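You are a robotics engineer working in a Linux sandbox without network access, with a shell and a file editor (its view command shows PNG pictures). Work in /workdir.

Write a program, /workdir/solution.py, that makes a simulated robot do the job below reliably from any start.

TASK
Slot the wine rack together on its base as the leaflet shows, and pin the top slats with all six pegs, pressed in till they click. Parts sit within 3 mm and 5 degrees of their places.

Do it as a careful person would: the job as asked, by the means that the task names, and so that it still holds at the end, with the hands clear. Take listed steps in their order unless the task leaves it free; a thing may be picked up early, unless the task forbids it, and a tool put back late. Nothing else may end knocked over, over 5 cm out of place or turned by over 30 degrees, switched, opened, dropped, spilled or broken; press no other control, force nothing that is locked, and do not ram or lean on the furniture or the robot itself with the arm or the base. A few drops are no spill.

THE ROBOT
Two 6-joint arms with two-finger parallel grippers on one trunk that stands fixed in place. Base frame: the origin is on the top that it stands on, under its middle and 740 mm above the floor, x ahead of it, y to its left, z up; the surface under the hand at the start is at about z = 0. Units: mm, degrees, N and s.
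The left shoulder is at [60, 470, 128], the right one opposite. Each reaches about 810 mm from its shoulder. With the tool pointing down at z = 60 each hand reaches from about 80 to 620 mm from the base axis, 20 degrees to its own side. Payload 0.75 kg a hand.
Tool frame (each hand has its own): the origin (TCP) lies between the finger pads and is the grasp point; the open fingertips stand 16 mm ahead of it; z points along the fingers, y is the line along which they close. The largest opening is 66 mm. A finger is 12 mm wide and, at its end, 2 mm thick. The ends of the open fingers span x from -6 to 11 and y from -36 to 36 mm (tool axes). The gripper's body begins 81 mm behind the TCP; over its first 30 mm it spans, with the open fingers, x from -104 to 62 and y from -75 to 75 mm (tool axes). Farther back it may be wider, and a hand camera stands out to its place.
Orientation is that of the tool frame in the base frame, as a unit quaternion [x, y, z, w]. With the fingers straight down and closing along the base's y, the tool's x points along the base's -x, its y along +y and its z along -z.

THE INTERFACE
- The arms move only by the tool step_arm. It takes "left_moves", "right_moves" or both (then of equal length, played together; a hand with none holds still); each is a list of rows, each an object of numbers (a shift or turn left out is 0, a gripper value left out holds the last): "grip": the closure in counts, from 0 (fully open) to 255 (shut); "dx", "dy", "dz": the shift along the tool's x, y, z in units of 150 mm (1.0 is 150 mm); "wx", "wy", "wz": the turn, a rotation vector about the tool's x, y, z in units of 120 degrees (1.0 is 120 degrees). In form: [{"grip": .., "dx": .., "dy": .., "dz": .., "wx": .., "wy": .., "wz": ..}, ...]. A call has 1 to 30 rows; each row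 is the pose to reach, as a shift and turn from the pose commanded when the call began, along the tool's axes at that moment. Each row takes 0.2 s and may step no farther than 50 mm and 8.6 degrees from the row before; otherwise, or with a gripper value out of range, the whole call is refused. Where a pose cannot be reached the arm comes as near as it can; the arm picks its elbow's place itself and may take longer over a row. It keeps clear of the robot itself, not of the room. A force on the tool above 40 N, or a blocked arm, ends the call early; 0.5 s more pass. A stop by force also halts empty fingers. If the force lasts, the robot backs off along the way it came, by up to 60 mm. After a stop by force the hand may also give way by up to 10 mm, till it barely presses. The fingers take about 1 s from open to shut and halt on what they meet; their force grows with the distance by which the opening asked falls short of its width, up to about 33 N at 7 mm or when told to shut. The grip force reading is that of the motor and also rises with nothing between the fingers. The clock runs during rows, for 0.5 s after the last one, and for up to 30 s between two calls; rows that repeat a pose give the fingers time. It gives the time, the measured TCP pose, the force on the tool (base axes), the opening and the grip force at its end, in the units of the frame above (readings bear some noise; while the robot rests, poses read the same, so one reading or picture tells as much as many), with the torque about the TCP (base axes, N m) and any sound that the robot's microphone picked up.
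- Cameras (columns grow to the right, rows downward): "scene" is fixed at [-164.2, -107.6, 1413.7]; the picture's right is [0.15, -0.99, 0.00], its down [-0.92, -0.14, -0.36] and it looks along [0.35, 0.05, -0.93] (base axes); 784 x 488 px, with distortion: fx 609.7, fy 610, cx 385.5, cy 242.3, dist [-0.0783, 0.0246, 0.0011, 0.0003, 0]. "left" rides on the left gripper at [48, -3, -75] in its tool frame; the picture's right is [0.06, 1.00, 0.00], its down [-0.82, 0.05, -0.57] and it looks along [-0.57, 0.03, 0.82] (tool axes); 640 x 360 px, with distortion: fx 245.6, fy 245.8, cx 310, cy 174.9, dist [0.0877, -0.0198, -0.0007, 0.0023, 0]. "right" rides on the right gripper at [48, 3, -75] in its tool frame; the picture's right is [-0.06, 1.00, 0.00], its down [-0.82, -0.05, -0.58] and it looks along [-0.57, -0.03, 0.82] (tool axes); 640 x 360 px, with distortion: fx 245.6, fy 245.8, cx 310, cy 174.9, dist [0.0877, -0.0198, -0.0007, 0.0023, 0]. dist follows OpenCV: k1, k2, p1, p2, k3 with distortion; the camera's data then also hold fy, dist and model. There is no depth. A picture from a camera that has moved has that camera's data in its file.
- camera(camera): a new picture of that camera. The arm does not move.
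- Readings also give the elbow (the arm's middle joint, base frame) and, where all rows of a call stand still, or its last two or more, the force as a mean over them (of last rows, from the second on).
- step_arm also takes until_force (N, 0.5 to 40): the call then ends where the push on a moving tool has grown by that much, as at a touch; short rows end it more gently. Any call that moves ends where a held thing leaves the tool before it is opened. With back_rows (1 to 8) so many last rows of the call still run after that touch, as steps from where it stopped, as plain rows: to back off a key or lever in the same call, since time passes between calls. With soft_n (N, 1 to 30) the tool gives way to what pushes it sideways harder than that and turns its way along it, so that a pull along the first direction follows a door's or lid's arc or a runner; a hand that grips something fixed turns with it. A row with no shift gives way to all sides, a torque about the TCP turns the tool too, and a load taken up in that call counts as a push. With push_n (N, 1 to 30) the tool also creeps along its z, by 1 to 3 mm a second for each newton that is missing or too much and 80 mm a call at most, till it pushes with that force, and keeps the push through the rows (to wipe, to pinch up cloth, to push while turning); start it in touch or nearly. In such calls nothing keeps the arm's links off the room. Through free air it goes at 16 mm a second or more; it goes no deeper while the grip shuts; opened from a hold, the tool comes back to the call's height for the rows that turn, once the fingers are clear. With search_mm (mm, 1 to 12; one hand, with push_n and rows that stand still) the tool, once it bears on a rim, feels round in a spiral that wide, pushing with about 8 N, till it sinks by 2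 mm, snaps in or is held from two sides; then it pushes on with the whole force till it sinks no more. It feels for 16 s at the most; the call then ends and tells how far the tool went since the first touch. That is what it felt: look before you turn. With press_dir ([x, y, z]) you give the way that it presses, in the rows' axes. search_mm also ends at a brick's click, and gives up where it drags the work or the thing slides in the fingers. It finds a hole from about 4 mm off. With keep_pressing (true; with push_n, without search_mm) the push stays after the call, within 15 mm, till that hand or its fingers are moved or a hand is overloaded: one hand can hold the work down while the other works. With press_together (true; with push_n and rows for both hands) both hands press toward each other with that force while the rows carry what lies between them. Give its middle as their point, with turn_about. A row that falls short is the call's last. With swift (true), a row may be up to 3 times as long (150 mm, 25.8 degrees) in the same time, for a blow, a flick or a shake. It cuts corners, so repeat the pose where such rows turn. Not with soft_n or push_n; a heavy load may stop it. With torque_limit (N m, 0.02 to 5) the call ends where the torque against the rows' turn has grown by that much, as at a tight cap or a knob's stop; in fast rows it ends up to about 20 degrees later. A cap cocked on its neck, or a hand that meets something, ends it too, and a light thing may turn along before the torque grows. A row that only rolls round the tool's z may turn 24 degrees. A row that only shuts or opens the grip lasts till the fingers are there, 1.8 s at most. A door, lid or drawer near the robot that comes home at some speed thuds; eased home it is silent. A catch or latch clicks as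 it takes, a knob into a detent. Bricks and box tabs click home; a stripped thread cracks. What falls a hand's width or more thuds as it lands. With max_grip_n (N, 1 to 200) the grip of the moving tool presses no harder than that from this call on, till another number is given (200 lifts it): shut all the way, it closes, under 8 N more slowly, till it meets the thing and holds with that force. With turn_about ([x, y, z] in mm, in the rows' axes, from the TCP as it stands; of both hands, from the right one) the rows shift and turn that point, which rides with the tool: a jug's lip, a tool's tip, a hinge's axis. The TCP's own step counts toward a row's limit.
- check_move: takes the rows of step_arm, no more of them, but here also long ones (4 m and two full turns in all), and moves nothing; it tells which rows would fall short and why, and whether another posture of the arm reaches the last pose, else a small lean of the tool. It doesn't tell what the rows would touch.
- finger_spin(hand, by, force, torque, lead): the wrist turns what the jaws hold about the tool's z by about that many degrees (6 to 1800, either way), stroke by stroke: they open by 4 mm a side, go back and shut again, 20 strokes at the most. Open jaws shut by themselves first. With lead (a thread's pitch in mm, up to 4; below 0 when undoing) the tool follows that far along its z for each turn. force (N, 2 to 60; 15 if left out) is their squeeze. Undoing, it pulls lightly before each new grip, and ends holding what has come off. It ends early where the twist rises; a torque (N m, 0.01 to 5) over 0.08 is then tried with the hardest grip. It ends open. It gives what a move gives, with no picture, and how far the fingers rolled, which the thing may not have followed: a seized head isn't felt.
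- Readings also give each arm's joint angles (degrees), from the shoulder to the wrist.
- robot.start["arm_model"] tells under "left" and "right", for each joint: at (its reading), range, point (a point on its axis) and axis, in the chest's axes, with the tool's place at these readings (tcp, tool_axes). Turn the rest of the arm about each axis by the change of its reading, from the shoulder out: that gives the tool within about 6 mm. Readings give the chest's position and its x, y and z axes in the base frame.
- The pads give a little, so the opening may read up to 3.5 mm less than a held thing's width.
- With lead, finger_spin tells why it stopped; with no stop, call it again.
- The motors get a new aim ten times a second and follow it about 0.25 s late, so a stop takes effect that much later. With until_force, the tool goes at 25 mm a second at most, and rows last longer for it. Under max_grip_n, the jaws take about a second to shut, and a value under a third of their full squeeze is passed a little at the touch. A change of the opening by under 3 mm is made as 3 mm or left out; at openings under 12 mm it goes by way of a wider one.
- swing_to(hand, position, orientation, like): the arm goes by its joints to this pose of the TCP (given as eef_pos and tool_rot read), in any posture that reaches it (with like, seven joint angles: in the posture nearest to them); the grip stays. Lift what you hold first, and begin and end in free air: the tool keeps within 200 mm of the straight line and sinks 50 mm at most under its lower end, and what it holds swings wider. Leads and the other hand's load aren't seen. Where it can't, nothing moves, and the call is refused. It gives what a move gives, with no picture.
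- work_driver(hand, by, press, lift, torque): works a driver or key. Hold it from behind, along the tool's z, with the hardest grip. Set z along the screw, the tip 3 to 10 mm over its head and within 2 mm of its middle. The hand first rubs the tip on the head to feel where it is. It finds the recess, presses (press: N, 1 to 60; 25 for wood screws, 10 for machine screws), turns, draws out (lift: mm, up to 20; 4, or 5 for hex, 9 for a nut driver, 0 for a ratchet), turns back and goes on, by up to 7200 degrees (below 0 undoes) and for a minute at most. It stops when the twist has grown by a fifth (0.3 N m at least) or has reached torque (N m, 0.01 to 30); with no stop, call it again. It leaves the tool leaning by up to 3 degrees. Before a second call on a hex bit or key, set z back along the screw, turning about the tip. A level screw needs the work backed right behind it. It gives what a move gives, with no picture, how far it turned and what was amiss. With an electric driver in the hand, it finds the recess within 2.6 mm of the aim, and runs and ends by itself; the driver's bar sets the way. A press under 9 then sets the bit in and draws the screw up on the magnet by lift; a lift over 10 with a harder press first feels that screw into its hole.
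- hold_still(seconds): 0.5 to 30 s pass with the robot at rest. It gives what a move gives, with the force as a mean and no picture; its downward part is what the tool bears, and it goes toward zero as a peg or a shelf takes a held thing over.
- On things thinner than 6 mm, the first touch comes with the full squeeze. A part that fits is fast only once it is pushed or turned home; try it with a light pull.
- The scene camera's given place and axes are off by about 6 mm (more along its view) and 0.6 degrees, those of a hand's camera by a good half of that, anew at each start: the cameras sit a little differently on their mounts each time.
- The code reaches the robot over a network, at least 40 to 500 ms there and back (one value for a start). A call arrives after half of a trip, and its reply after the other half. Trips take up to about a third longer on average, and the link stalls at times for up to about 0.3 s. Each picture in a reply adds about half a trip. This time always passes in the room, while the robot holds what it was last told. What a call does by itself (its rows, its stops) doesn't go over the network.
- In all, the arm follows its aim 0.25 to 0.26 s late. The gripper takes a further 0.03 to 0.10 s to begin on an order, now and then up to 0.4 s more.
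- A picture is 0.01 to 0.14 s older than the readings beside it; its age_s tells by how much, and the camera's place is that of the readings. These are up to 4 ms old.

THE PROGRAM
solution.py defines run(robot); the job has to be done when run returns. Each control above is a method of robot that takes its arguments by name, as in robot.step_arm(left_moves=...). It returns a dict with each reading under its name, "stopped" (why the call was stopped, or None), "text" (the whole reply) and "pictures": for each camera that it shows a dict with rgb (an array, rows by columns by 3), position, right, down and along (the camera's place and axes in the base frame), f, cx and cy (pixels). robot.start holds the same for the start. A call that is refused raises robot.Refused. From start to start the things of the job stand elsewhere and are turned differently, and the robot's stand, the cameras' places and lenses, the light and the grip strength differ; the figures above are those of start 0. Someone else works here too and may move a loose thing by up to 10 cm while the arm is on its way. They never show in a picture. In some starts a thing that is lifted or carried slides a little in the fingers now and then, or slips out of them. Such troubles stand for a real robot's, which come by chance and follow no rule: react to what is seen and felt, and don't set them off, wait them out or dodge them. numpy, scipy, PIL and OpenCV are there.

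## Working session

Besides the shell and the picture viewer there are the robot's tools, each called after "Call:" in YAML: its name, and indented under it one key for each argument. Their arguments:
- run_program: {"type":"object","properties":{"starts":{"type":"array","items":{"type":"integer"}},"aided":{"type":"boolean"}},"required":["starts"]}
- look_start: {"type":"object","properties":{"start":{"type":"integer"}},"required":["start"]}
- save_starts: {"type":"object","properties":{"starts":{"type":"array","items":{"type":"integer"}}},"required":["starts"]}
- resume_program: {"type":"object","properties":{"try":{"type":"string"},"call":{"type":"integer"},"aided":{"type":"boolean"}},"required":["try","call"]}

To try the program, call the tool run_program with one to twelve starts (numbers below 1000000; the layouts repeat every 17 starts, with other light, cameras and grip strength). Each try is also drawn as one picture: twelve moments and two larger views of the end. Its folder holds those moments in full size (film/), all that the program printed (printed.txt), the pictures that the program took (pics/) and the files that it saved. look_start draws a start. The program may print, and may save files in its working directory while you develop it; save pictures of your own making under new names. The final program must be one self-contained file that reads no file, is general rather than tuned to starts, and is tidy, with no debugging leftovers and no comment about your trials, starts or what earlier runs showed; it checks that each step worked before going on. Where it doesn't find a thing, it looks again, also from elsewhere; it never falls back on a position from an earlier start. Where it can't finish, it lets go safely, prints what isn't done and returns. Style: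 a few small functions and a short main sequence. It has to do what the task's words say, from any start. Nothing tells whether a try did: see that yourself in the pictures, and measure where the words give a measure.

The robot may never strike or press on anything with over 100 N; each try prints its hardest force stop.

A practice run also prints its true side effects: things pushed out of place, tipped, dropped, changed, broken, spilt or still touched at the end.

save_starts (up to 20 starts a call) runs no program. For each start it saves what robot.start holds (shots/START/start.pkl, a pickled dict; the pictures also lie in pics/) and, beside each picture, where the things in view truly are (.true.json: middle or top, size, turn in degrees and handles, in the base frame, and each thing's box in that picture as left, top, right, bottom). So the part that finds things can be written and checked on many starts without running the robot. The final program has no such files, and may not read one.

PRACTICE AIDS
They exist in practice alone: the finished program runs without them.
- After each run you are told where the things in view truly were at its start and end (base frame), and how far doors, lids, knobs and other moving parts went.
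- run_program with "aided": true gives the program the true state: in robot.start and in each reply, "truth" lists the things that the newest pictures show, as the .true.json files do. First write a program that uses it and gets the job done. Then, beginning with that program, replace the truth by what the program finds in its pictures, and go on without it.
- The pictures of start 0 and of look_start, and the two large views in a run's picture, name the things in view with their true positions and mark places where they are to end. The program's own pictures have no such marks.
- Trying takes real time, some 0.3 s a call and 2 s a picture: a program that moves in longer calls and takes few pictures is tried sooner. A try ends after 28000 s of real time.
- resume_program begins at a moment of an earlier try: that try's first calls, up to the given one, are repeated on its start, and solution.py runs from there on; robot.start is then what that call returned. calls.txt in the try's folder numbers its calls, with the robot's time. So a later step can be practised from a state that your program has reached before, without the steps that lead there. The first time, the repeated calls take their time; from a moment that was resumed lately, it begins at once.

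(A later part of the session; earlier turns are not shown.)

View /workdir/v/sheet0.png

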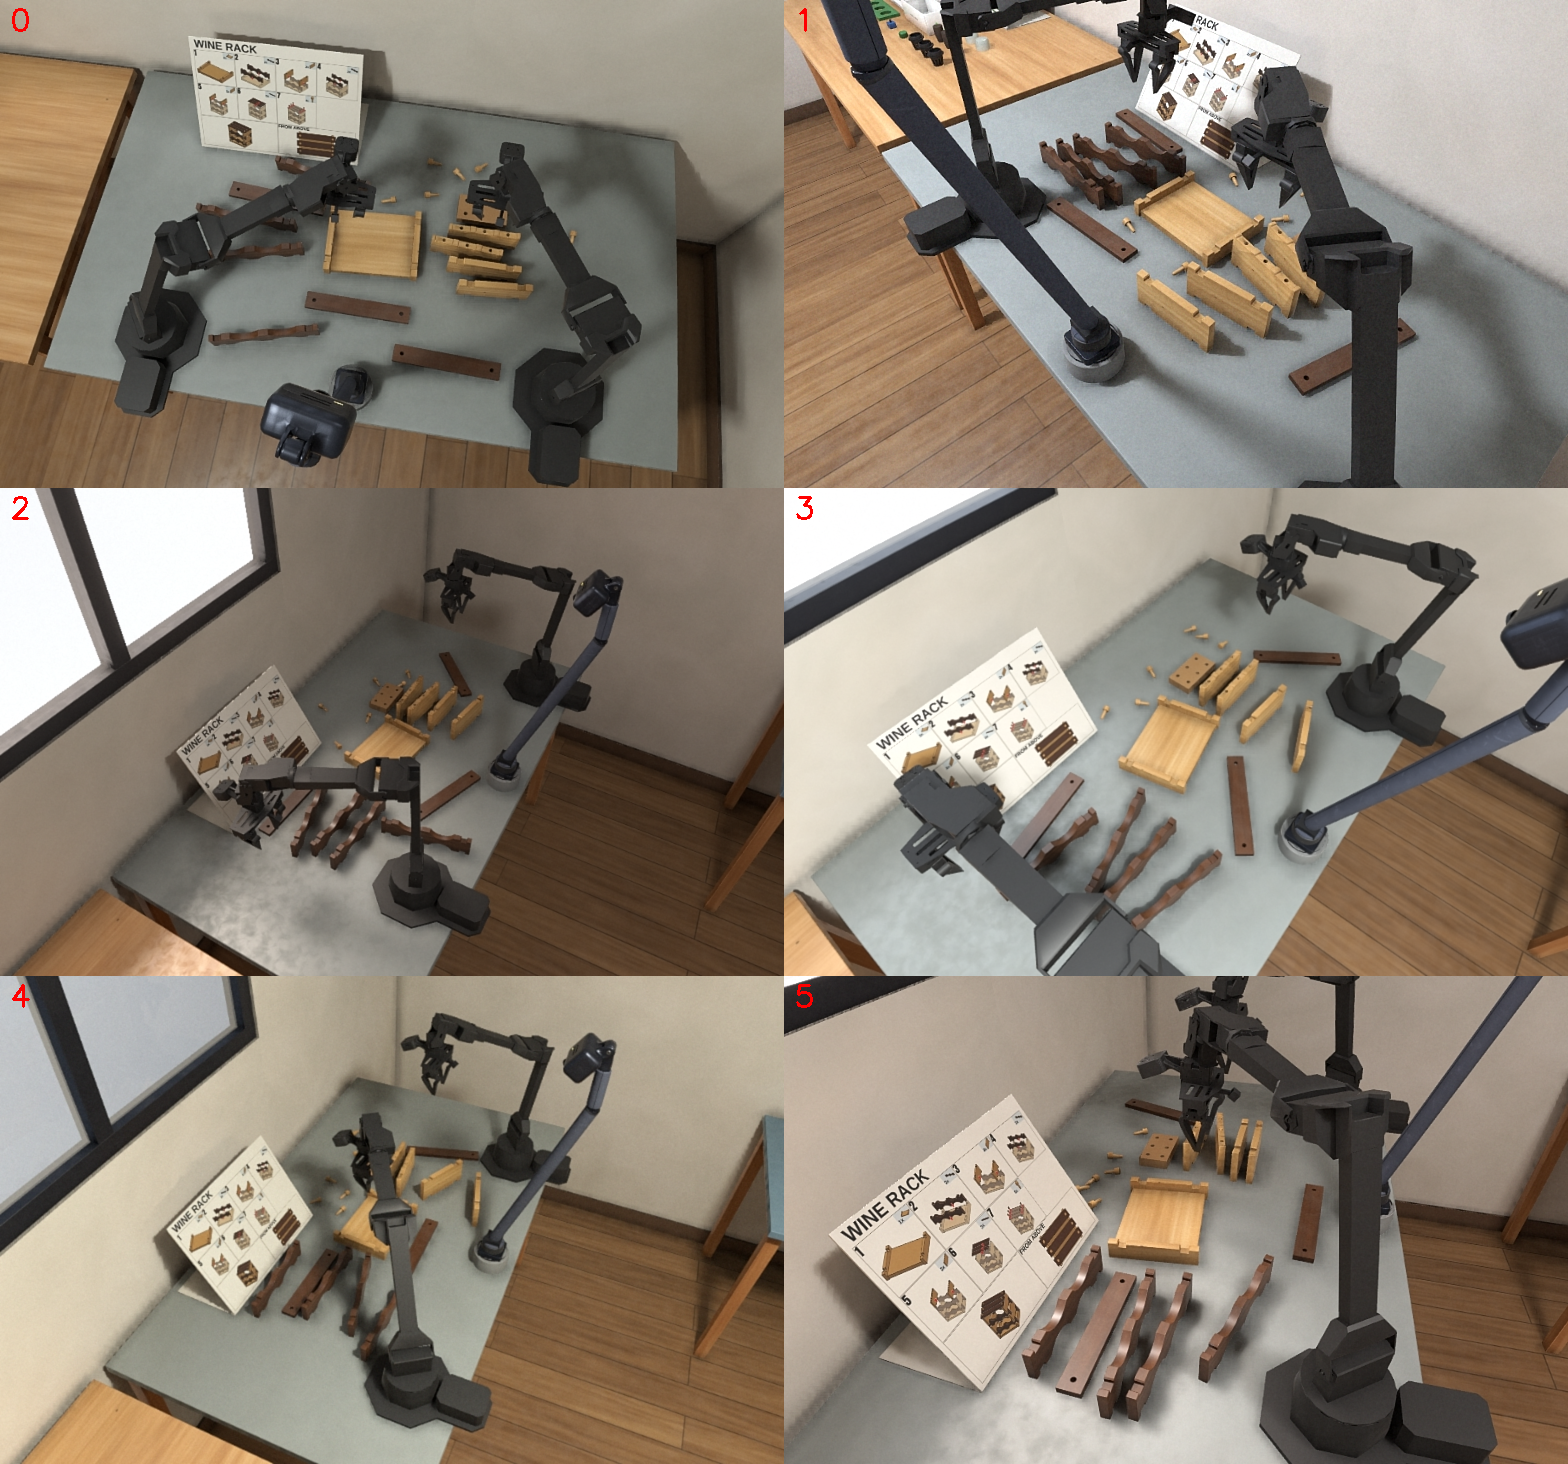

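View /workdir/v/sheet1.png

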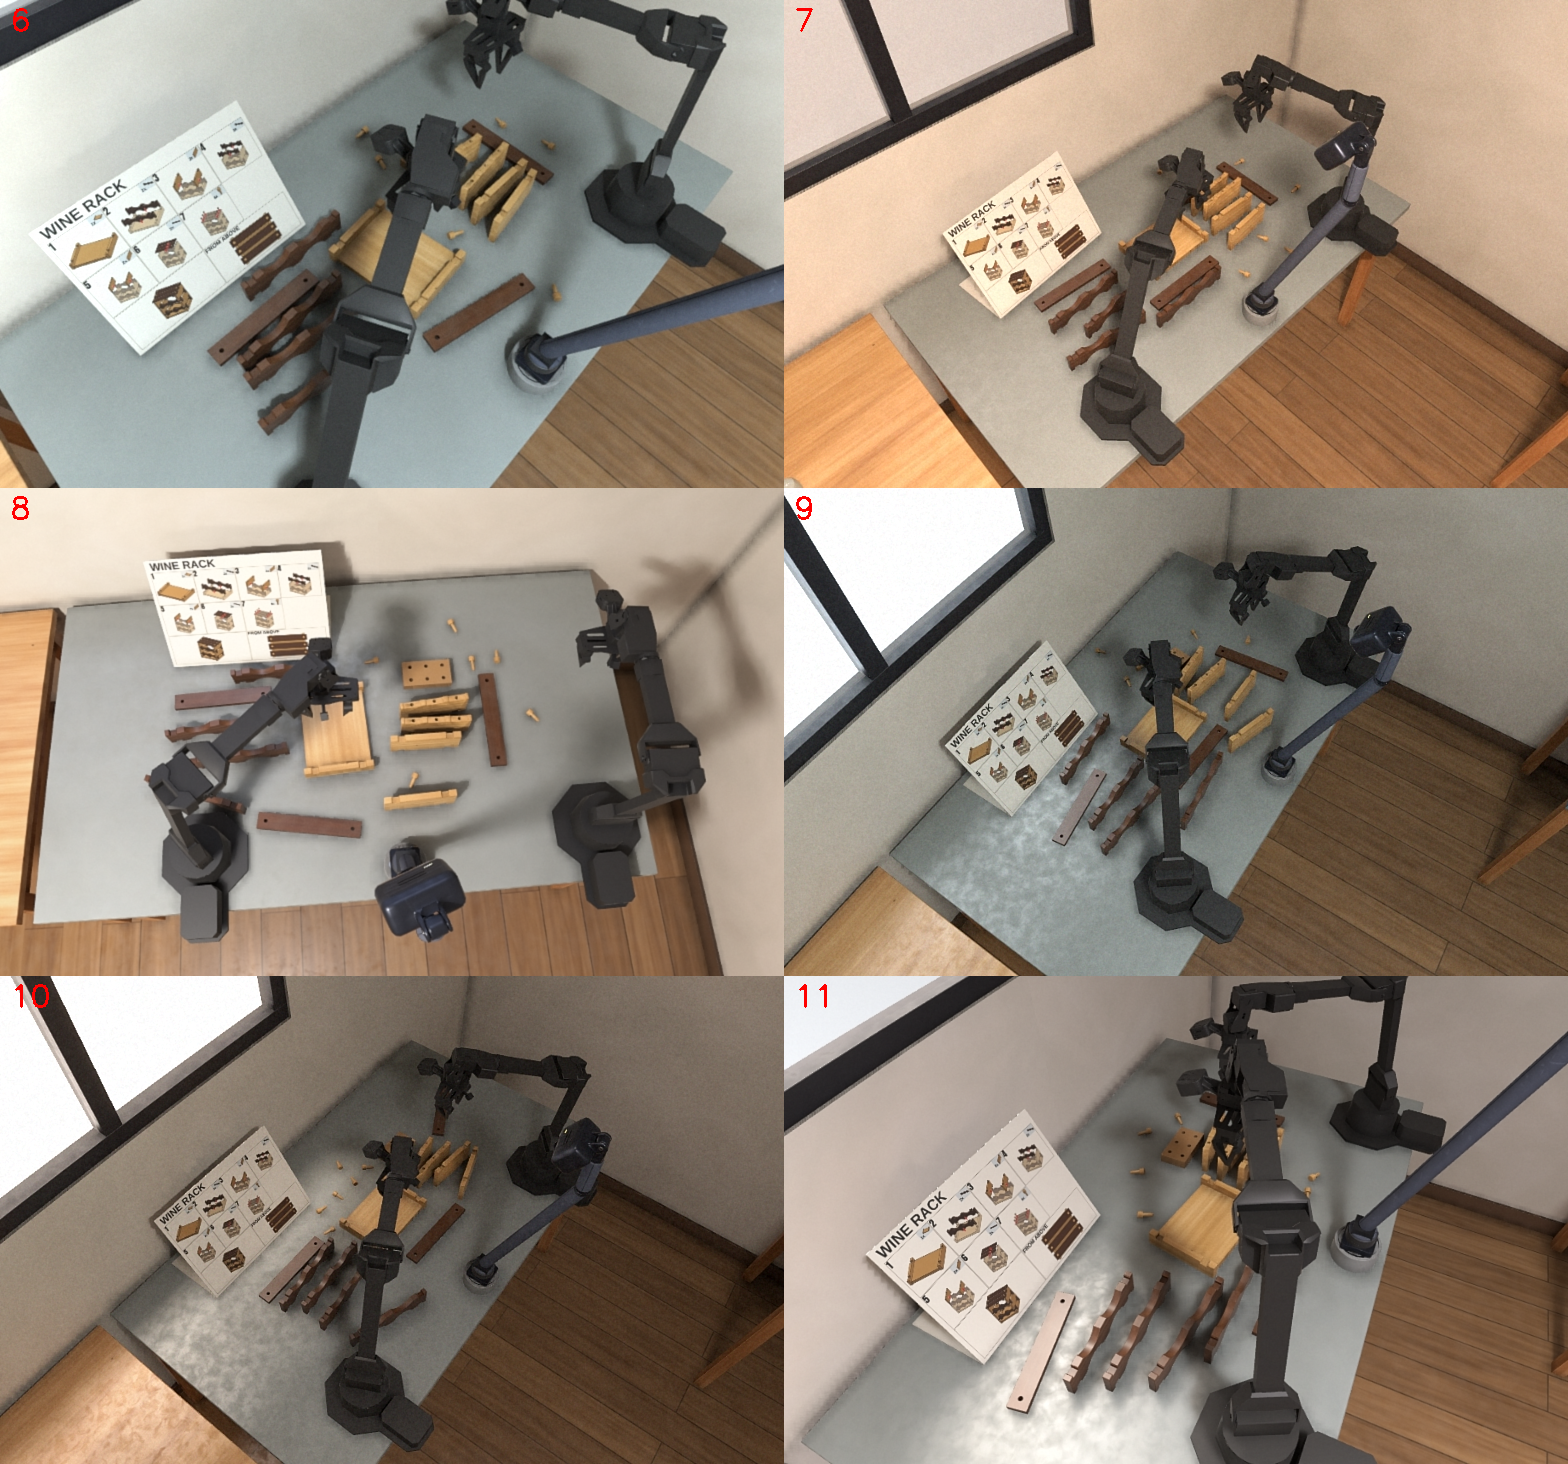

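View /workdir/v/sheet2.png

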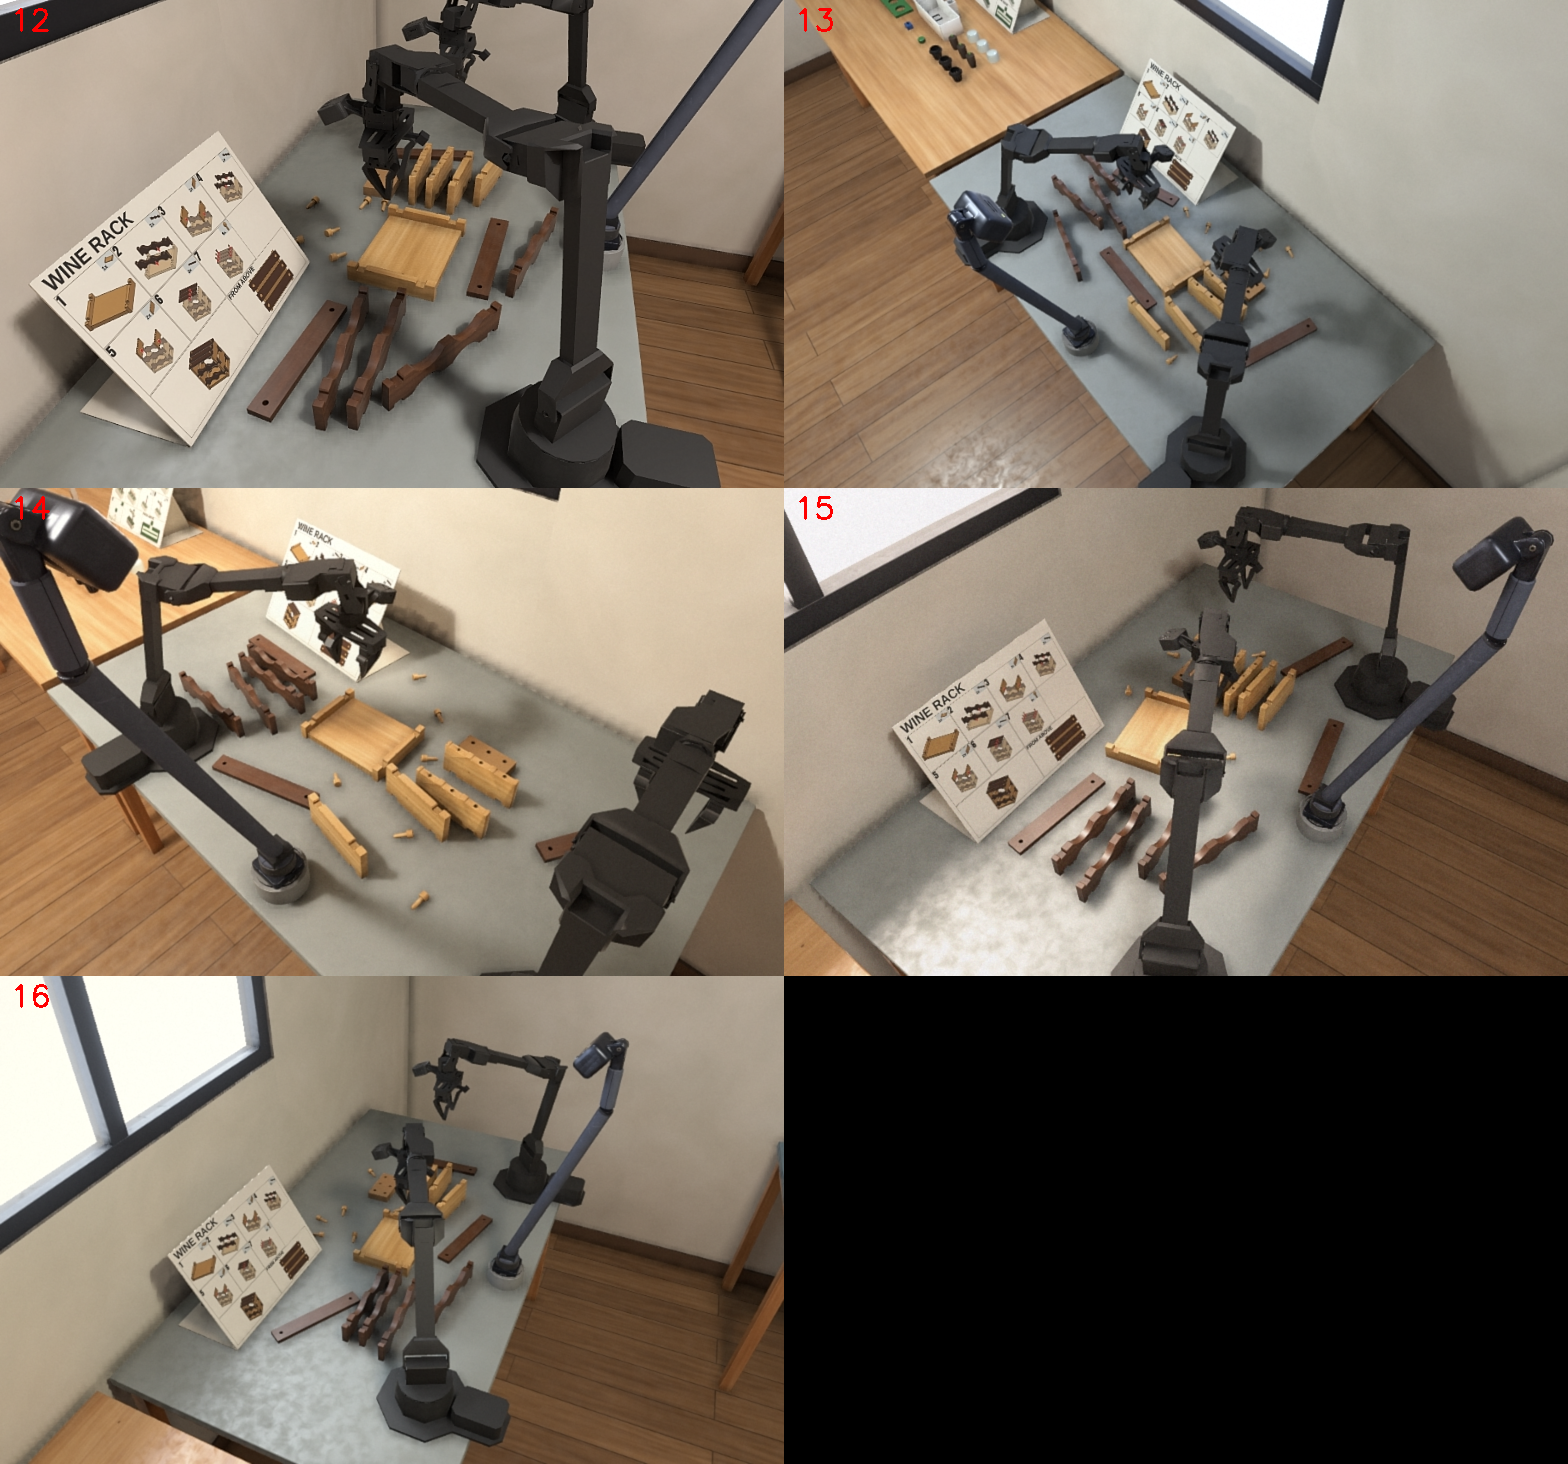

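```bash
cd /workdir; cat > dev/truth.py <<'E'
import json,glob
for s in range(17):
    T={}
    for c in ['scene','left','right']:
        for t in json.load(open(f'shots/{s}/pics/000_{c}.true.json'))['things']:
            T[(t['name'],tuple(t['centre']))]=t
    print('---',s)
    names=sorted(set(k[0] for k in T))
    for n in names:
        print('  ',n,' '.join('(%d,%d,%d|%d%s)'%(*t['centre'],t['yaw'],'' if t['tilt'] in(0,80) else ' t%d'%t['tilt']) for k,t in T.items() if k[0]==n), set(tuple(t['size']) for k,t in T.items() if k[0]==n))
E
python3 dev/truth.py
```

```text
--- 0
   drilled side board (363,-217,38|-95) (405,-255,38|-90) {(170.0, 15.0, 76.0)}
   notched side board (322,-264,38|-90) (276,-294,38|-86) {(170.0, 15.0, 76.0)}
   oak peg (512,-119,6|-18) (580,-183,6|-70) (612,-237,6|11) (605,-115,6|-37) {(16.0, 16.0, 38.0)}
   scalloped rail (87,217,28|-75) (368,327,28|-91) (280,294,28|-76) (513,163,28|-98) {(250.0, 15.0, 56.0)}
   top slat (191,18,6|-90) (441,270,6|-94) (94,-207,6|88) {(250.0, 40.0, 12.0)}
   wine rack base (357,8,18|-86) {(225.0, 170.0, 36.0)}
--- 1
   drilled side board (331,-76,38|-98) (398,-96,38|-104) {(170.0, 15.0, 76.0)}
   notched side board (149,-32,38|-84) (237,-75,38|-79) {(170.0, 15.0, 76.0)}
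   oak peg (245,222,6|-153) (628,50,6|-124) (507,27,6|80) (610,6,6|-56) {(16.0, 16.0, 38.0)}
   scalloped rail (236,435,28|-90) (275,420,28|-90) (432,405,28|101) (346,416,28|-76) {(250.0, 15.0, 56.0)}
   top slat (177,273,6|-84) (512,491,6|87) (336,-287,6|167) {(250.0, 40.0, 12.0)}
   wine rack base (370,142,18|-88) {(225.0, 170.0, 36.0)}
--- 2
   drilled side board (347,-156,38|-97) (400,-160,38|-90) {(170.0, 15.0, 76.0)}
   notched side board (193,-167,38|-99) (281,-167,38|-95) {(170.0, 15.0, 76.0)}
   oak peg (480,-307,6|78) (557,-211,6|95) (491,-32,6|160) (513,122,6|25) {(16.0, 16.0, 38.0)}
   scalloped rail (104,320,28|-168) (270,395,28|-94) (337,386,28|-94) (418,417,28|104) {(250.0, 15.0, 56.0)}
   top slat (121,142,6|-111) (502,390,6|-93) (337,-394,6|133) {(250.0, 40.0, 12.0)}
   wine rack base (360,68,18|-98) {(225.0, 170.0, 36.0)}
--- 3
   drilled side board (345,-260,38|-90) (400,-260,38|-90) {(170.0, 15.0, 76.0)}
   notched side board (132,-228,38|-69) (244,-227,38|-93) {(170.0, 15.0, 76.0)}
   oak peg (554,-390,6|-27) (601,-392,6|-2) (581,4,6|50) (525,-84,6|-90) {(16.0, 16.0, 38.0)}
   scalloped rail (237,272,28|-90) (304,253,28|106) (142,269,28|-102) (398,361,28|-96) {(250.0, 15.0, 56.0)}
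   top slat (158,4,6|129) (479,309,6|-81) (287,-491,6|-144) {(250.0, 40.0, 12.0)}
   wine rack base (382,-26,18|103) {(225.0, 170.0, 36.0)}
--- 4
   drilled side board (357,-229,38|-83) (403,-244,38|-88) {(170.0, 15.0, 76.0)}
   notched side board (107,-198,38|-75) (237,-240,38|-117) {(170.0, 15.0, 76.0)}
   oak peg (554,-274,6|83) (617,-398,6|-47) (578,-126,6|-121) (578,-16,6|-19) {(16.0, 16.0, 38.0)}
   scalloped rail (188,327,28|-92) (514,320,28|92) (283,277,28|-76) (380,274,28|-93) {(250.0, 15.0, 56.0)}
   top slat (207,44,6|-89) (432,281,6|-91) (293,-410,6|-164) {(250.0, 40.0, 12.0)}
   wine rack base (357,5,18|-94) {(225.0, 170.0, 36.0)}
--- 5
   drilled side board (340,-179,38|-78) (399,-175,38|-94) {(170.0, 15.0, 76.0)}
   notched side board (254,-159,38|-90) (290,-160,38|-90) {(170.0, 15.0, 76.0)}
   oak peg (586,-105,6|-101) (569,-37,6|-46) (613,44,6|172) (563,87,6|-51) {(16.0, 16.0, 38.0)}
   scalloped rail (217,340,28|-106) (322,421,28|-95) (492,395,28|87) (373,428,28|-89) {(250.0, 15.0, 56.0)}
   top slat (114,35,6|-93) (432,407,6|-91) (529,-366,6|-17) {(250.0, 40.0, 12.0)}
   wine rack base (407,116,18|96) {(225.0, 170.0, 36.0)}
--- 6
   drilled side board (343,-272,38|-85) (417,-250,38|-95) {(170.0, 15.0, 76.0)}
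   notched side board (246,-251,38|-81) (290,-260,38|-90) {(170.0, 15.0, 76.0)}
   oak peg (297,-127,6|-166) (656,-195,6|31) (62,-160,6|-102) (434,-465,6|-78) {(16.0, 16.0, 38.0)}
   scalloped rail (335,265,28|84) (257,297,28|85) (495,157,28|90) (384,254,28|-88) {(250.0, 15.0, 56.0)}
   top slat (145,-20,6|77) (440,280,6|-90) (364,-398,6|-2) {(250.0, 40.0, 12.0)}
   wine rack base (345,6,18|-174) {(225.0, 170.0, 36.0)}
--- 7
   drilled side board (360,-225,38|-88) (404,-211,38|-86) {(170.0, 15.0, 76.0)}
   notched side board (226,-192,38|-85) (294,-198,38|-91) {(170.0, 15.0, 76.0)}
   oak peg (176,-216,6|68) (122,-68,6|-52) (464,-425,6|17) (242,-463,6|147) {(16.0, 16.0, 38.0)}
   scalloped rail (217,382,28|-95) (290,286,28|-83) (360,348,28|93) (166,119,28|91) {(250.0, 15.0, 56.0)}
   top slat (220,82,6|-90) (442,328,6|-93) (376,-365,6|-1) {(250.0, 40.0, 12.0)}
   wine rack base (371,27,18|-89) {(225.0, 170.0, 36.0)}
--- 8
   drilled side board (334,-105,38|-92) (383,-105,38|-85) {(170.0, 15.0, 76.0)}
   notched side board (147,-48,38|-88) (292,-75,38|-90) {(170.0, 15.0, 76.0)}
   oak peg (205,-39,6|-152) (536,40,6|154) (525,-292,6|-64) (350,-362,6|-81) {(16.0, 16.0, 38.0)}
   scalloped rail (205,489,28|-111) (294,387,28|-85) (516,275,28|93) (376,438,28|-82) {(250.0, 15.0, 56.0)}
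   top slat (115,220,6|80) (462,430,6|-89) (350,-255,6|0) {(250.0, 40.0, 12.0)}
   wine rack base (350,145,18|3) {(225.0, 170.0, 36.0)}
--- 9
   drilled side board (340,-147,38|-99) (409,-148,38|-86) {(170.0, 15.0, 76.0)}
   notched side board (130,-60,38|-107) (221,-156,38|-90) {(170.0, 15.0, 76.0)}
   oak peg (327,-398,6|-11) (565,-99,7|167) (717,-79,6|-105) (541,-144,6|-123) {(16.0, 16.0, 38.0)}
   scalloped rail (149,186,28|-84) (267,368,28|-94) (349,327,28|-90) (516,259,28|-85) {(250.0, 15.0, 56.0)}
   top slat (223,84,6|-93) (420,414,6|-81) (267,-313,6|-174) {(250.0, 40.0, 12.0)}
   wine rack base (360,69,18|-91) {(225.0, 170.0, 36.0)}
--- 10
   drilled side board (338,-249,38|-91) (383,-230,38|-84) {(170.0, 15.0, 76.0)}
   notched side board (229,-290,38|-73) (291,-290,38|-95) {(170.0, 15.0, 76.0)}
   oak peg (516,-132,6|-77) (527,89,6|-40) (519,18,6|-119) (457,137,6|7) {(16.0, 16.0, 38.0)}
   scalloped rail (134,267,28|72) (276,273,28|-85) (344,264,28|-87) (402,298,28|-85) {(250.0, 15.0, 56.0)}
   top slat (192,-57,6|-93) (458,304,6|-90) (471,-502,6|118) {(250.0, 40.0, 12.0)}
   wine rack base (360,-10,18|-90) {(225.0, 170.0, 36.0)}
--- 11
   drilled side board (348,-170,38|-95) (412,-184,38|-82) {(170.0, 15.0, 76.0)}
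   notched side board (258,-170,38|-90) (298,-162,38|-91) {(170.0, 15.0, 76.0)}
   oak peg (552,-21,6|-36) (607,-165,6|-17) (142,-197,6|-57) (140,-125,6|163) {(16.0, 16.0, 38.0)}
   scalloped rail (245,341,28|-97) (332,375,28|-89) (189,248,28|89) (397,409,28|-87) {(250.0, 15.0, 56.0)}
   top slat (114,155,6|-91) (486,484,6|102) (405,-373,6|-4) {(250.0, 40.0, 12.0)}
   wine rack base (320,66,18|-100) {(225.0, 170.0, 36.0)}
--- 12
   drilled side board (353,-157,38|-96) (400,-160,38|-90) {(170.0, 15.0, 76.0)}
   notched side board (241,-194,38|-102) (303,-147,38|-95) {(170.0, 15.0, 76.0)}
   oak peg (532,77,6|-58) (501,-43,6|17) (457,-49,6|39) (594,135,6|98) {(16.0, 16.0, 38.0)}
   scalloped rail (237,358,28|-122) (122,51,28|-105) (335,386,28|-91) (388,400,28|-87) {(250.0, 15.0, 56.0)}
   top slat (204,66,6|-93) (459,408,6|-97) (423,-317,6|11) {(250.0, 40.0, 12.0)}
   wine rack base (358,103,18|-95) {(225.0, 170.0, 36.0)}
--- 13
   drilled side board (351,-155,38|-84) (400,-160,38|-90) {(170.0, 15.0, 76.0)}
   notched side board (246,-162,38|-94) (171,-93,38|-89) {(170.0, 15.0, 76.0)}
   oak peg (523,155,6|-55) (621,-95,6|-99) (533,65,6|155) (564,-176,6|-29) {(16.0, 16.0, 38.0)}
   scalloped rail (264,401,28|-86) (145,283,28|-107) (330,325,28|-100) (400,480,28|89) {(250.0, 15.0, 56.0)}
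   top slat (226,81,6|-92) (486,328,6|106) (424,-360,6|-11) {(250.0, 40.0, 12.0)}
   wine rack base (362,63,18|-93) {(225.0, 170.0, 36.0)}
--- 14
   drilled side board (325,-130,38|-91) (422,-129,38|-89) {(170.0, 15.0, 76.0)}
   notched side board (120,-23,38|-100) (279,-81,38|-98) {(170.0, 15.0, 76.0)}
   oak peg (221,-99,6|-167) (134,-212,6|-126) (534,61,6|-60) (232,99,6|-1) {(16.0, 16.0, 38.0)}
   scalloped rail (181,482,28|-92) (262,429,28|-103) (330,438,28|-92) (376,454,28|-88) {(250.0, 15.0, 56.0)}
   top slat (125,208,6|106) (433,527,6|-92) (471,-382,6|-31) {(250.0, 40.0, 12.0)}
   wine rack base (365,150,18|-86) {(225.0, 170.0, 36.0)}
--- 15
   drilled side board (339,-249,38|-89) (388,-250,38|-87) {(170.0, 15.0, 76.0)}
   notched side board (245,-255,38|-89) (304,-258,38|-91) {(170.0, 15.0, 76.0)}
   oak peg (594,-97,6|5) (259,-44,6|-16) (385,-418,6|-21) (568,-385,6|-124) {(16.0, 16.0, 38.0)}
   scalloped rail (240,201,28|-87) (310,308,28|95) (147,207,28|73) (378,290,28|-90) {(250.0, 15.0, 56.0)}
   top slat (78,-176,6|99) (478,301,6|85) (244,-501,6|72) {(250.0, 40.0, 12.0)}
   wine rack base (436,-13,18|101) {(225.0, 170.0, 36.0)}
--- 16
   drilled side board (346,-270,38|-89) (405,-298,38|-76) {(170.0, 15.0, 76.0)}
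   notched side board (244,-229,38|-100) (307,-302,38|-91) {(170.0, 15.0, 76.0)}
   oak peg (574,53,6|-47) (563,-314,6|91) (466,22,6|51) (554,-81,6|50) {(16.0, 16.0, 38.0)}
   scalloped rail (205,282,28|-88) (264,261,28|-89) (113,153,28|81) (306,264,28|89) {(250.0, 15.0, 56.0)}
   top slat (155,-117,6|76) (412,348,6|-121) (362,-466,6|2) {(250.0, 40.0, 12.0)}
   wine rack base (339,-3,18|-90) {(225.0, 170.0, 36.0)}
```

```bash
cd /workdir; cat > solution.py <<'E'
import numpy as np, pickle, time
from scipy.spatial.transform import Rotation as Rot

def down(yaw=0,pitch=0,roll=0):
    R0=np.diag([-1.,1,-1])
    return Rot.from_euler('z',yaw,degrees=True).as_matrix()@Rot.from_euler('y',-pitch,degrees=True).as_matrix()@Rot.from_euler('x',roll,degrees=True).as_matrix()@R0

class Arm:
    def __init__(s,robot,h):
        s.robot,s.h=robot,h
        s.p=np.array(robot.start[h+'_eef_pos']); s.R=Rot.from_quat(robot.start[h+'_tool_rot']).as_matrix()
    def go(s,p,R,grip=None,**k):
        p=np.array(p,float)
        d=s.R.T@(p-s.p); w=Rot.from_matrix(s.R.T@R).as_rotvec(degrees=True)
        n=int(max(np.linalg.norm(d)/35,np.linalg.norm(w)/7,1))+1
        rows=[]
        for i in list(range(1,n+1))+[n,n]:
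            a=i/n
            r=dict(zip(['dx','dy','dz','wx','wy','wz'],map(float,[*(d*a/150),*(w*a/120)])))
            if grip is not None: r['grip']=grip
            rows.append(r)
        t=time.time()
        o=s.robot.step_arm(**{s.h+'_moves':rows},**k)
        s.p,s.R=p,R
        Rm=Rot.from_quat(o[s.h+'_tool_rot']).as_matrix()
        print('go',s.h,p,'err',np.round(o[s.h+'_eef_pos']-p,1),np.round(Rot.from_matrix(Rm@R.T).as_rotvec(degrees=True),1),o['stopped'],list(o.get('pictures',{})),'%.1fs'%(time.time()-t),o['clock'],o[s.h+'_force'])
        return o

def run(robot):
    print([a for a in dir(robot) if not a.startswith('__')])
    L,Rr=Arm(robot,'left'),Arm(robot,'right')
    log=[]
    def snap(a):
        t=time.time()
        o=robot.camera(camera=a.h); log.append(o); print('cam %.1f'%(time.time()-t), list(o))
    o=L.go([450,300,260],down(0,20)); print(o['text']); snap(L)
    L.go([530,300,240],down(0,20)); snap(L)
    L.go([550,380,230],down(0,25)); snap(L)
    L.go([550,230,230],down(0,25)); snap(L)
    L.go([520,300,180],down(0,25)); snap(L)
    L.go([340,100,200],down(0,0)); snap(L)
    L.go([340,10,150],down(0,-20)); snap(L)
    L.go([300,10,90],down(0,0)); snap(L)
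    L.go([340,120,100],down(-90,0)); snap(L)
    L.go([340,120,150],down(0,0))
    L.go([200,290,110],down(0,20)); snap(L)
    Rr.go([200,-290,130],down(0,20)); snap(Rr)
    Rr.go([330,-240,140],down(0,0)); snap(Rr)
    Rr.go([520,-150,100],down(0,0)); snap(Rr)
    log.append(robot.camera(camera='scene'))
    pickle.dump(log,open('log.pkl','wb'))
E
```

```text
(no output)
```

Call:
run_program:
  starts: [0]
  aided: true

```text
start 0: the program ran to its end; ended at 42 s after 28 calls; force stops 0; side effects: none; picture: runs/003_start0/film.png
truly, at the start (base frame, mm): wine rack base middle [357.0, 8.0, 18.0], turned -86.0 degrees; scalloped rail middle [87.0, 217.0, 28.0], turned -75.0 degrees; scalloped rail middle [368.0, 327.0, 28.0], turned -91.0 degrees; notched side board middle [322.0, -264.0, 38.0], turned -90.0 degrees; notched side board middle [276.0, -294.0, 38.0], turned -86.0 degrees; scalloped rail middle [280.0, 294.0, 28.0], turned -76.0 degrees; scalloped rail middle [513.0, 163.0, 28.0], turned -98.0 degrees; drilled side board middle [363.0, -217.0, 38.0], turned -95.0 degrees; drilled side board middle [405.0, -255.0, 38.0], turned -90.0 degrees; top slat middle [191.0, 18.0, 6.0], turned -90.0 degrees; top slat middle [441.0, 270.0, 6.0], turned -94.0 degrees; top slat middle [94.0, -207.0, 6.0], turned 88.0 degrees; oak peg middle [512.0, -119.0, 6.0], turned -18.0 degrees; oak peg middle [580.0, -183.0, 6.0], turned -70.0 degrees; oak peg middle [612.0, -237.0, 6.0], turned 11.0 degrees; oak peg middle [605.0, -115.0, 6.0], turned -37.0 degrees
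truly, at the end (base frame, mm): wine rack base middle [357.0, 8.0, 18.0], turned -86.0 degrees; scalloped rail middle [87.0, 217.0, 28.0], turned -75.0 degrees; scalloped rail middle [368.0, 327.0, 28.0], turned -91.0 degrees; notched side board middle [322.0, -264.0, 38.0], turned -90.0 degrees; notched side board middle [276.0, -294.0, 38.0], turned -86.0 degrees; scalloped rail middle [280.0, 294.0, 28.0], turned -76.0 degrees; scalloped rail middle [513.0, 163.0, 28.0], turned -98.0 degrees; drilled side board middle [363.0, -217.0, 38.0], turned -95.0 degrees; drilled side board middle [405.0, -255.0, 38.0], turned -90.0 degrees; top slat middle [191.0, 18.0, 6.0], turned -90.0 degrees; top slat middle [441.0, 270.0, 6.0], turned -94.0 degrees; top slat middle [94.0, -207.0, 6.0], turned 88.0 degrees; oak peg middle [512.0, -119.0, 6.0], turned -18.0 degrees; oak peg middle [580.0, -183.0, 6.0], turned -70.0 degrees; oak peg middle [612.0, -237.0, 6.0], turned 11.0 degrees; oak peg middle [605.0, -115.0, 6.0], turned -37.0 degrees
]
right_tool_rot: [0.0, 1.0, -0.003, -0.004]
right_force: [0.9, 0.3, 0.2]
right_mean force: [0.13, 0.39, -0.11]
right_torque: [-0.04, -0.01, -0.03]
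right_width: 65.9
right_finger_force: 0.1
right_joint angles: [32.8, 4.9, 0.0, 86.2, 0.0, 89.5, 32.7]
right_elbow: [131.8, -424.0, 421.9]
left joints allow a turn about the tool's z of: [200.0, -140.0]
chest position: [-0.0, -0.1, 127.8]
chest axes: [[1.0, 0.0, 0.0], [0.0, 1.0, 0.0], [0.0, 0.0, 1.0]]
cam 1.3 ['stopped', 'text', 'taken', 'truth', 'pictures']
go left [530. 300. 240.] err [-2.9  0.7  2.6] [-0.9 -0.  -0.3] None [] 1.2s 5.2 [-7.7, 2.5, -3.4]
cam 1.5 ['stopped', 'text', 'taken', 'truth', 'pictures']
go left [550. 380. 230.] err [  1.1  -2.2 -11.9] [-0.7  1.9  0.3] None [] 1.5s 7.5 [6.3, -1.1, 1.9]
cam 1.3 ['stopped', 'text', 'taken', 'truth', 'pictures']
go left [550. 230. 230.] err [-2.5  1.1  3.3] [-0.7  0.4  0.2] None [] 1.7s 10.3 [-6.1, 3.7, -5.0]
cam 1.7 ['stopped', 'text', 'taken', 'truth', 'pictures']
go left [520. 300. 180.] err [  1.5  -3.  -10.5] [-0.   1.5  0.2] None [] 1.6s 12.7 [6.8, -3.1, 1.1]
cam 1.3 ['stopped', 'text', 'taken', 'truth', 'pictures']
go left [340. 100. 200.] err [-1.   3.8  5.2] [-0.5 -0.2 -0.1] None [] 2.3s 16.2 [-4.0, 5.6, -3.7]
cam 1.5 ['stopped', 'text', 'taken', 'truth', 'pictures']
go left [340.  10. 150.] err [-0.8 11.3  7. ] [ 0.6 -2.1  0.1] None [] 1.4s 18.2 [-1.4, 1.7, -0.5]
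cam 1.1 ['stopped', 'text', 'taken', 'truth', 'pictures']
go left [300.  10.  90.] err [ 3.6 11.3 -7.9] [ 1.6 -1.7  0. ] None [] 1.5s 20.7 [4.0, -8.7, 0.2]
cam 1.2 ['stopped', 'text', 'taken', 'truth', 'pictures']
go left [340. 120. 100.] err [ 0.5 10.3 -2.6] [ 0.6 -1.6  0.2] None [] 2.9s 25.0 [4.3, -5.9, 0.5]
cam 1.6 ['stopped', 'text', 'taken', 'truth', 'pictures']
go left [340. 120. 150.] err [-0.1 12.7 -7.2] [ 1.1 -1.3 -0.3] None [] 2.9s 29.4 [-1.6, 0.2, -2.3]
go left [200. 290. 110.] err [3.5 9.6 1.3] [-0.5 -2.3 -0.1] None [] 2.0s 32.0 [1.5, -4.2, -0.1]
cam 1.5 ['stopped', 'text', 'taken', 'truth', 'pictures']
go right [ 200. -290.  130.] err [ 2.5  0.4 -0.3] [-0.3 -0.  -0.2] None [] 1.5s 34.9 [2.7, 3.6, 1.2]
cam 1.0 ['stopped', 'text', 'taken', 'truth', 'pictures']
go right [ 330. -240.  140.] err [-2.7 -1.6  1.8] [ 0.3 -0.5  0.1] None [] 1.4s 37.4 [-3.4, -3.1, -0.9]
cam 1.5 ['stopped', 'text', 'taken', 'truth', 'pictures']
go right [ 520. -150.  100.] err [-2.1  0.5  4.5] [ 0.2 -0.2  0.1] None [] 2.1s 40.5 [-9.2, -6.3, -2.5]
cam 1.2 ['stopped', 'text', 'taken', 'truth', 'pictures']
```

```bash
cd /workdir; ls -R runs/003_start0 | head -80; head -c 2500 runs/003_start0/printed.txt; head -c 1500 runs/003_start0/calls.txt; cat > dev/mont.py <<'E'
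import cv2,sys,numpy as np
def mont(files,out,cols=2,scale=1.0):
    ims=[]
    for f in files:
        im=cv2.imread(f)
        if im.shape[1]!=640: im=cv2.resize(im,(640,360),interpolation=cv2.INTER_AREA)
        if scale!=1: im=cv2.resize(im,None,fx=scale,fy=scale,interpolation=cv2.INTER_CUBIC if scale>1 else cv2.INTER_AREA)
        cv2.putText(im,f.split('/')[-1][:-4],(5,im.shape[0]-8),0,0.5,(0,255,255),1)
        ims.append(im)
    while len(ims)%cols: ims.append(ims[0]*0)
    cv2.imwrite(out,np.vstack([np.hstack(ims[i:i+cols]) for i in range(0,len(ims),cols)]))
if __name__=='__main__':
    mont(sys.argv[4:],sys.argv[1],int(sys.argv[2]),float(sys.argv[3]))
E
python3 dev/mont.py v/a.png 2 1 $(ls runs/003_start0/pics/*.png | grep -v 000_ | head -12)
```

```text
runs/003_start0:
calls.txt
film
film.png
log.pkl
pics
printed.txt
solution.py

runs/003_start0/film:
00_0s.png
01_5s.png
02_5s.png
03_10s.png
04_16s.png
05_25s.png
06_25s.png
07_32s.png
08_37s.png
09_41s.png
10_41s.png
11_42s.png

runs/003_start0/pics:
000_left.json
000_left.png
000_right.json
000_right.png
000_scene.json
000_scene.png
002_left.json
002_left.png
005_left.json
005_left.png
007_left.json
007_left.png
010_left.json
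010_left.png
012_left.json
012_left.png
015_left.json
015_left.png
017_left.json
017_left.png
019_left.json
019_left.png
022_left.json
022_left.png
026_left.json
026_left.png
028_right.json
028_right.png
031_right.json
031_right.png
033_right.json
033_right.png
034_scene.json
034_scene.png
['Refused', '_answer', '_n', 'start']
go left [450. 300. 260.] err [ 2.5 -0.8 -6.6] [-0.4  1.2 -0.2] None [] 2.1s 2.9 [6.2, -3.0, 2.9]
clock: 2.9
left_eef_pos: [452.5, 299.2, 253.4]
left_tool_rot: [0.001, 0.987, -0.004, 0.163]
left_force: [6.2, -3.0, 2.9]
left_mean force: [5.7, -3.14, 3.22]
left_torque: [0.07, 0.15, 0.05]
left_width: 65.9
left_finger_force: 0.2
left_joint angles: [27.3, 2.0, 0.0, 84.9, -8.3, 76.3, 27.9]
left_elbow: [122.0, 437.9, 425.9]
right_eef_pos: [382.1, -262.7, 216.1]
right_tool_rot: [0.0, 1.0, -0.003, -0.004]
right_force: [0.9, 0.3, 0.2]
right_mean force: [0.13, 0.39, -0.11]
right_torque: [-0.04, -0.01, -0.03]
right_width: 65.9
right_finger_force: 0.1
right_joint angles: [32.8, 4.9, 0.0, 86.2, 0.0, 89.5, 32.7]
right_elbow: [131.8, -424.0, 421.9]
left joints allow a turn about the tool's z of: [200.0, -140.0]
chest position: [-0.0, -0.1, 127.8]
chest axes: [[1.0, 0.0, 0.0], [0.0, 1.0, 0.0], [0.0, 0.0, 1.0]]
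cam 1.3 ['stopped', 'text', 'taken', 'truth', 'pictures']
go left [530. 300. 240.] err [-2.9  0.7  2.6] [-0.9 -0.  -0.3] None [] 1.2s 5.2 [-7.7, 2.5, -3.4]
cam 1.5 ['stopped', 'text', 'taken', 'truth', 'pictures']
go left [550. 380. 230.] err [  1.1  -2.2 -11.9] [-0.7  1.9  0.3] None [] 1.5s 7.5 [6.3, -1.1, 1.9]
cam 1.3 ['stopped', 'text', 'taken', 'truth', 'pictures']
go left [550. 230. 230.] err [-2.5  1.1  3.3] [-0.7  0.4  0.2] None [] 1.7s 10.3 [-6.1, 3.7, -5.0]
cam 1.7 ['stopped', 'text', 'taken', 'truth', 'pictures']
go left [520. 300. 180.] err [  1.5  -3.  -10.5] [-0.   1.5  0.2] None [] 1.6s 12.7 [6.8, -3.1, 1.1]
cam 1.3 ['stopped', 'text', 'taken', 'truth', 'pictures']
go left [340. 100. 200.] err [-1.   3.8  5.2] [-0.5 -0.2 -0.1] None [] 2.3s 16.2 [-4.0, 5.6, -3.7]
cam 1.5 ['stopped', 'text', 'taken', 'truth', 'pictures']
go left [340.  10. 150.] err [-0.8 11.3  7. ] [ 0.6 -2.1  0.1] None [] 1.4s 18.2 [-1.4, 1.7, -0.5]
cam 1.1 ['stopped', 'text', 'taken', 'truth', 'pictures']
go left [300.  10.  90.] err [ 3.6 11.3 -7.9] [ 1.6 -1.7  0. ] None [] 1.5s 20.7 [4.0, -8.7, 0.2]
cam 1.2 ['stopped', 'text', 'taken', 'truth', 'pictures']
go left [340. 120. 100.] err [ 0.5 10.3 -2.6] [ 0.6 -1.6  0.2] None [] 2.9s 25.0 [4.3, -5.9, 0.5]
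cam 1.6 ['stopped', 'text', 'taken', 'truth', 'pictures']
go left [340. 120. 150.] err [-0.1 12.7 -7.2] [ 1.1 -1.3 -0.3] None [] 2.9s 29.4 [-1.6, 0.2, -2.3]
go left [200. 290. 110.] err [3.5 9.6 1.3] [-0.5 -2.3 -0.1] None [] 2.0s 32.0 [1.5, -4.2, -0.1]
cam 1.5 ['stopped', 'text', 'taken', 'truth', '1 2.9 s step_arm
2 3.2 s camera
3 5.2 s step_arm
4 5.5 s camera
5 7.5 s step_arm
6 7.9 s camera
7 10.3 s step_arm
8 10.7 s camera
9 12.7 s step_arm
10 13.1 s camera
11 16.2 s step_arm
12 16.5 s camera
13 18.2 s step_arm
14 18.5 s camera
15 20.7 s step_arm
16 21.0 s camera
17 25.0 s step_arm
18 25.4 s camera
19 29.4 s step_arm
20 32.0 s step_arm
21 32.3 s camera
22 34.9 s step_arm
23 35.2 s camera
24 37.4 s step_arm
25 37.8 s camera
26 40.5 s step_arm
27 40.8 s camera
28 41.3 s camera
```

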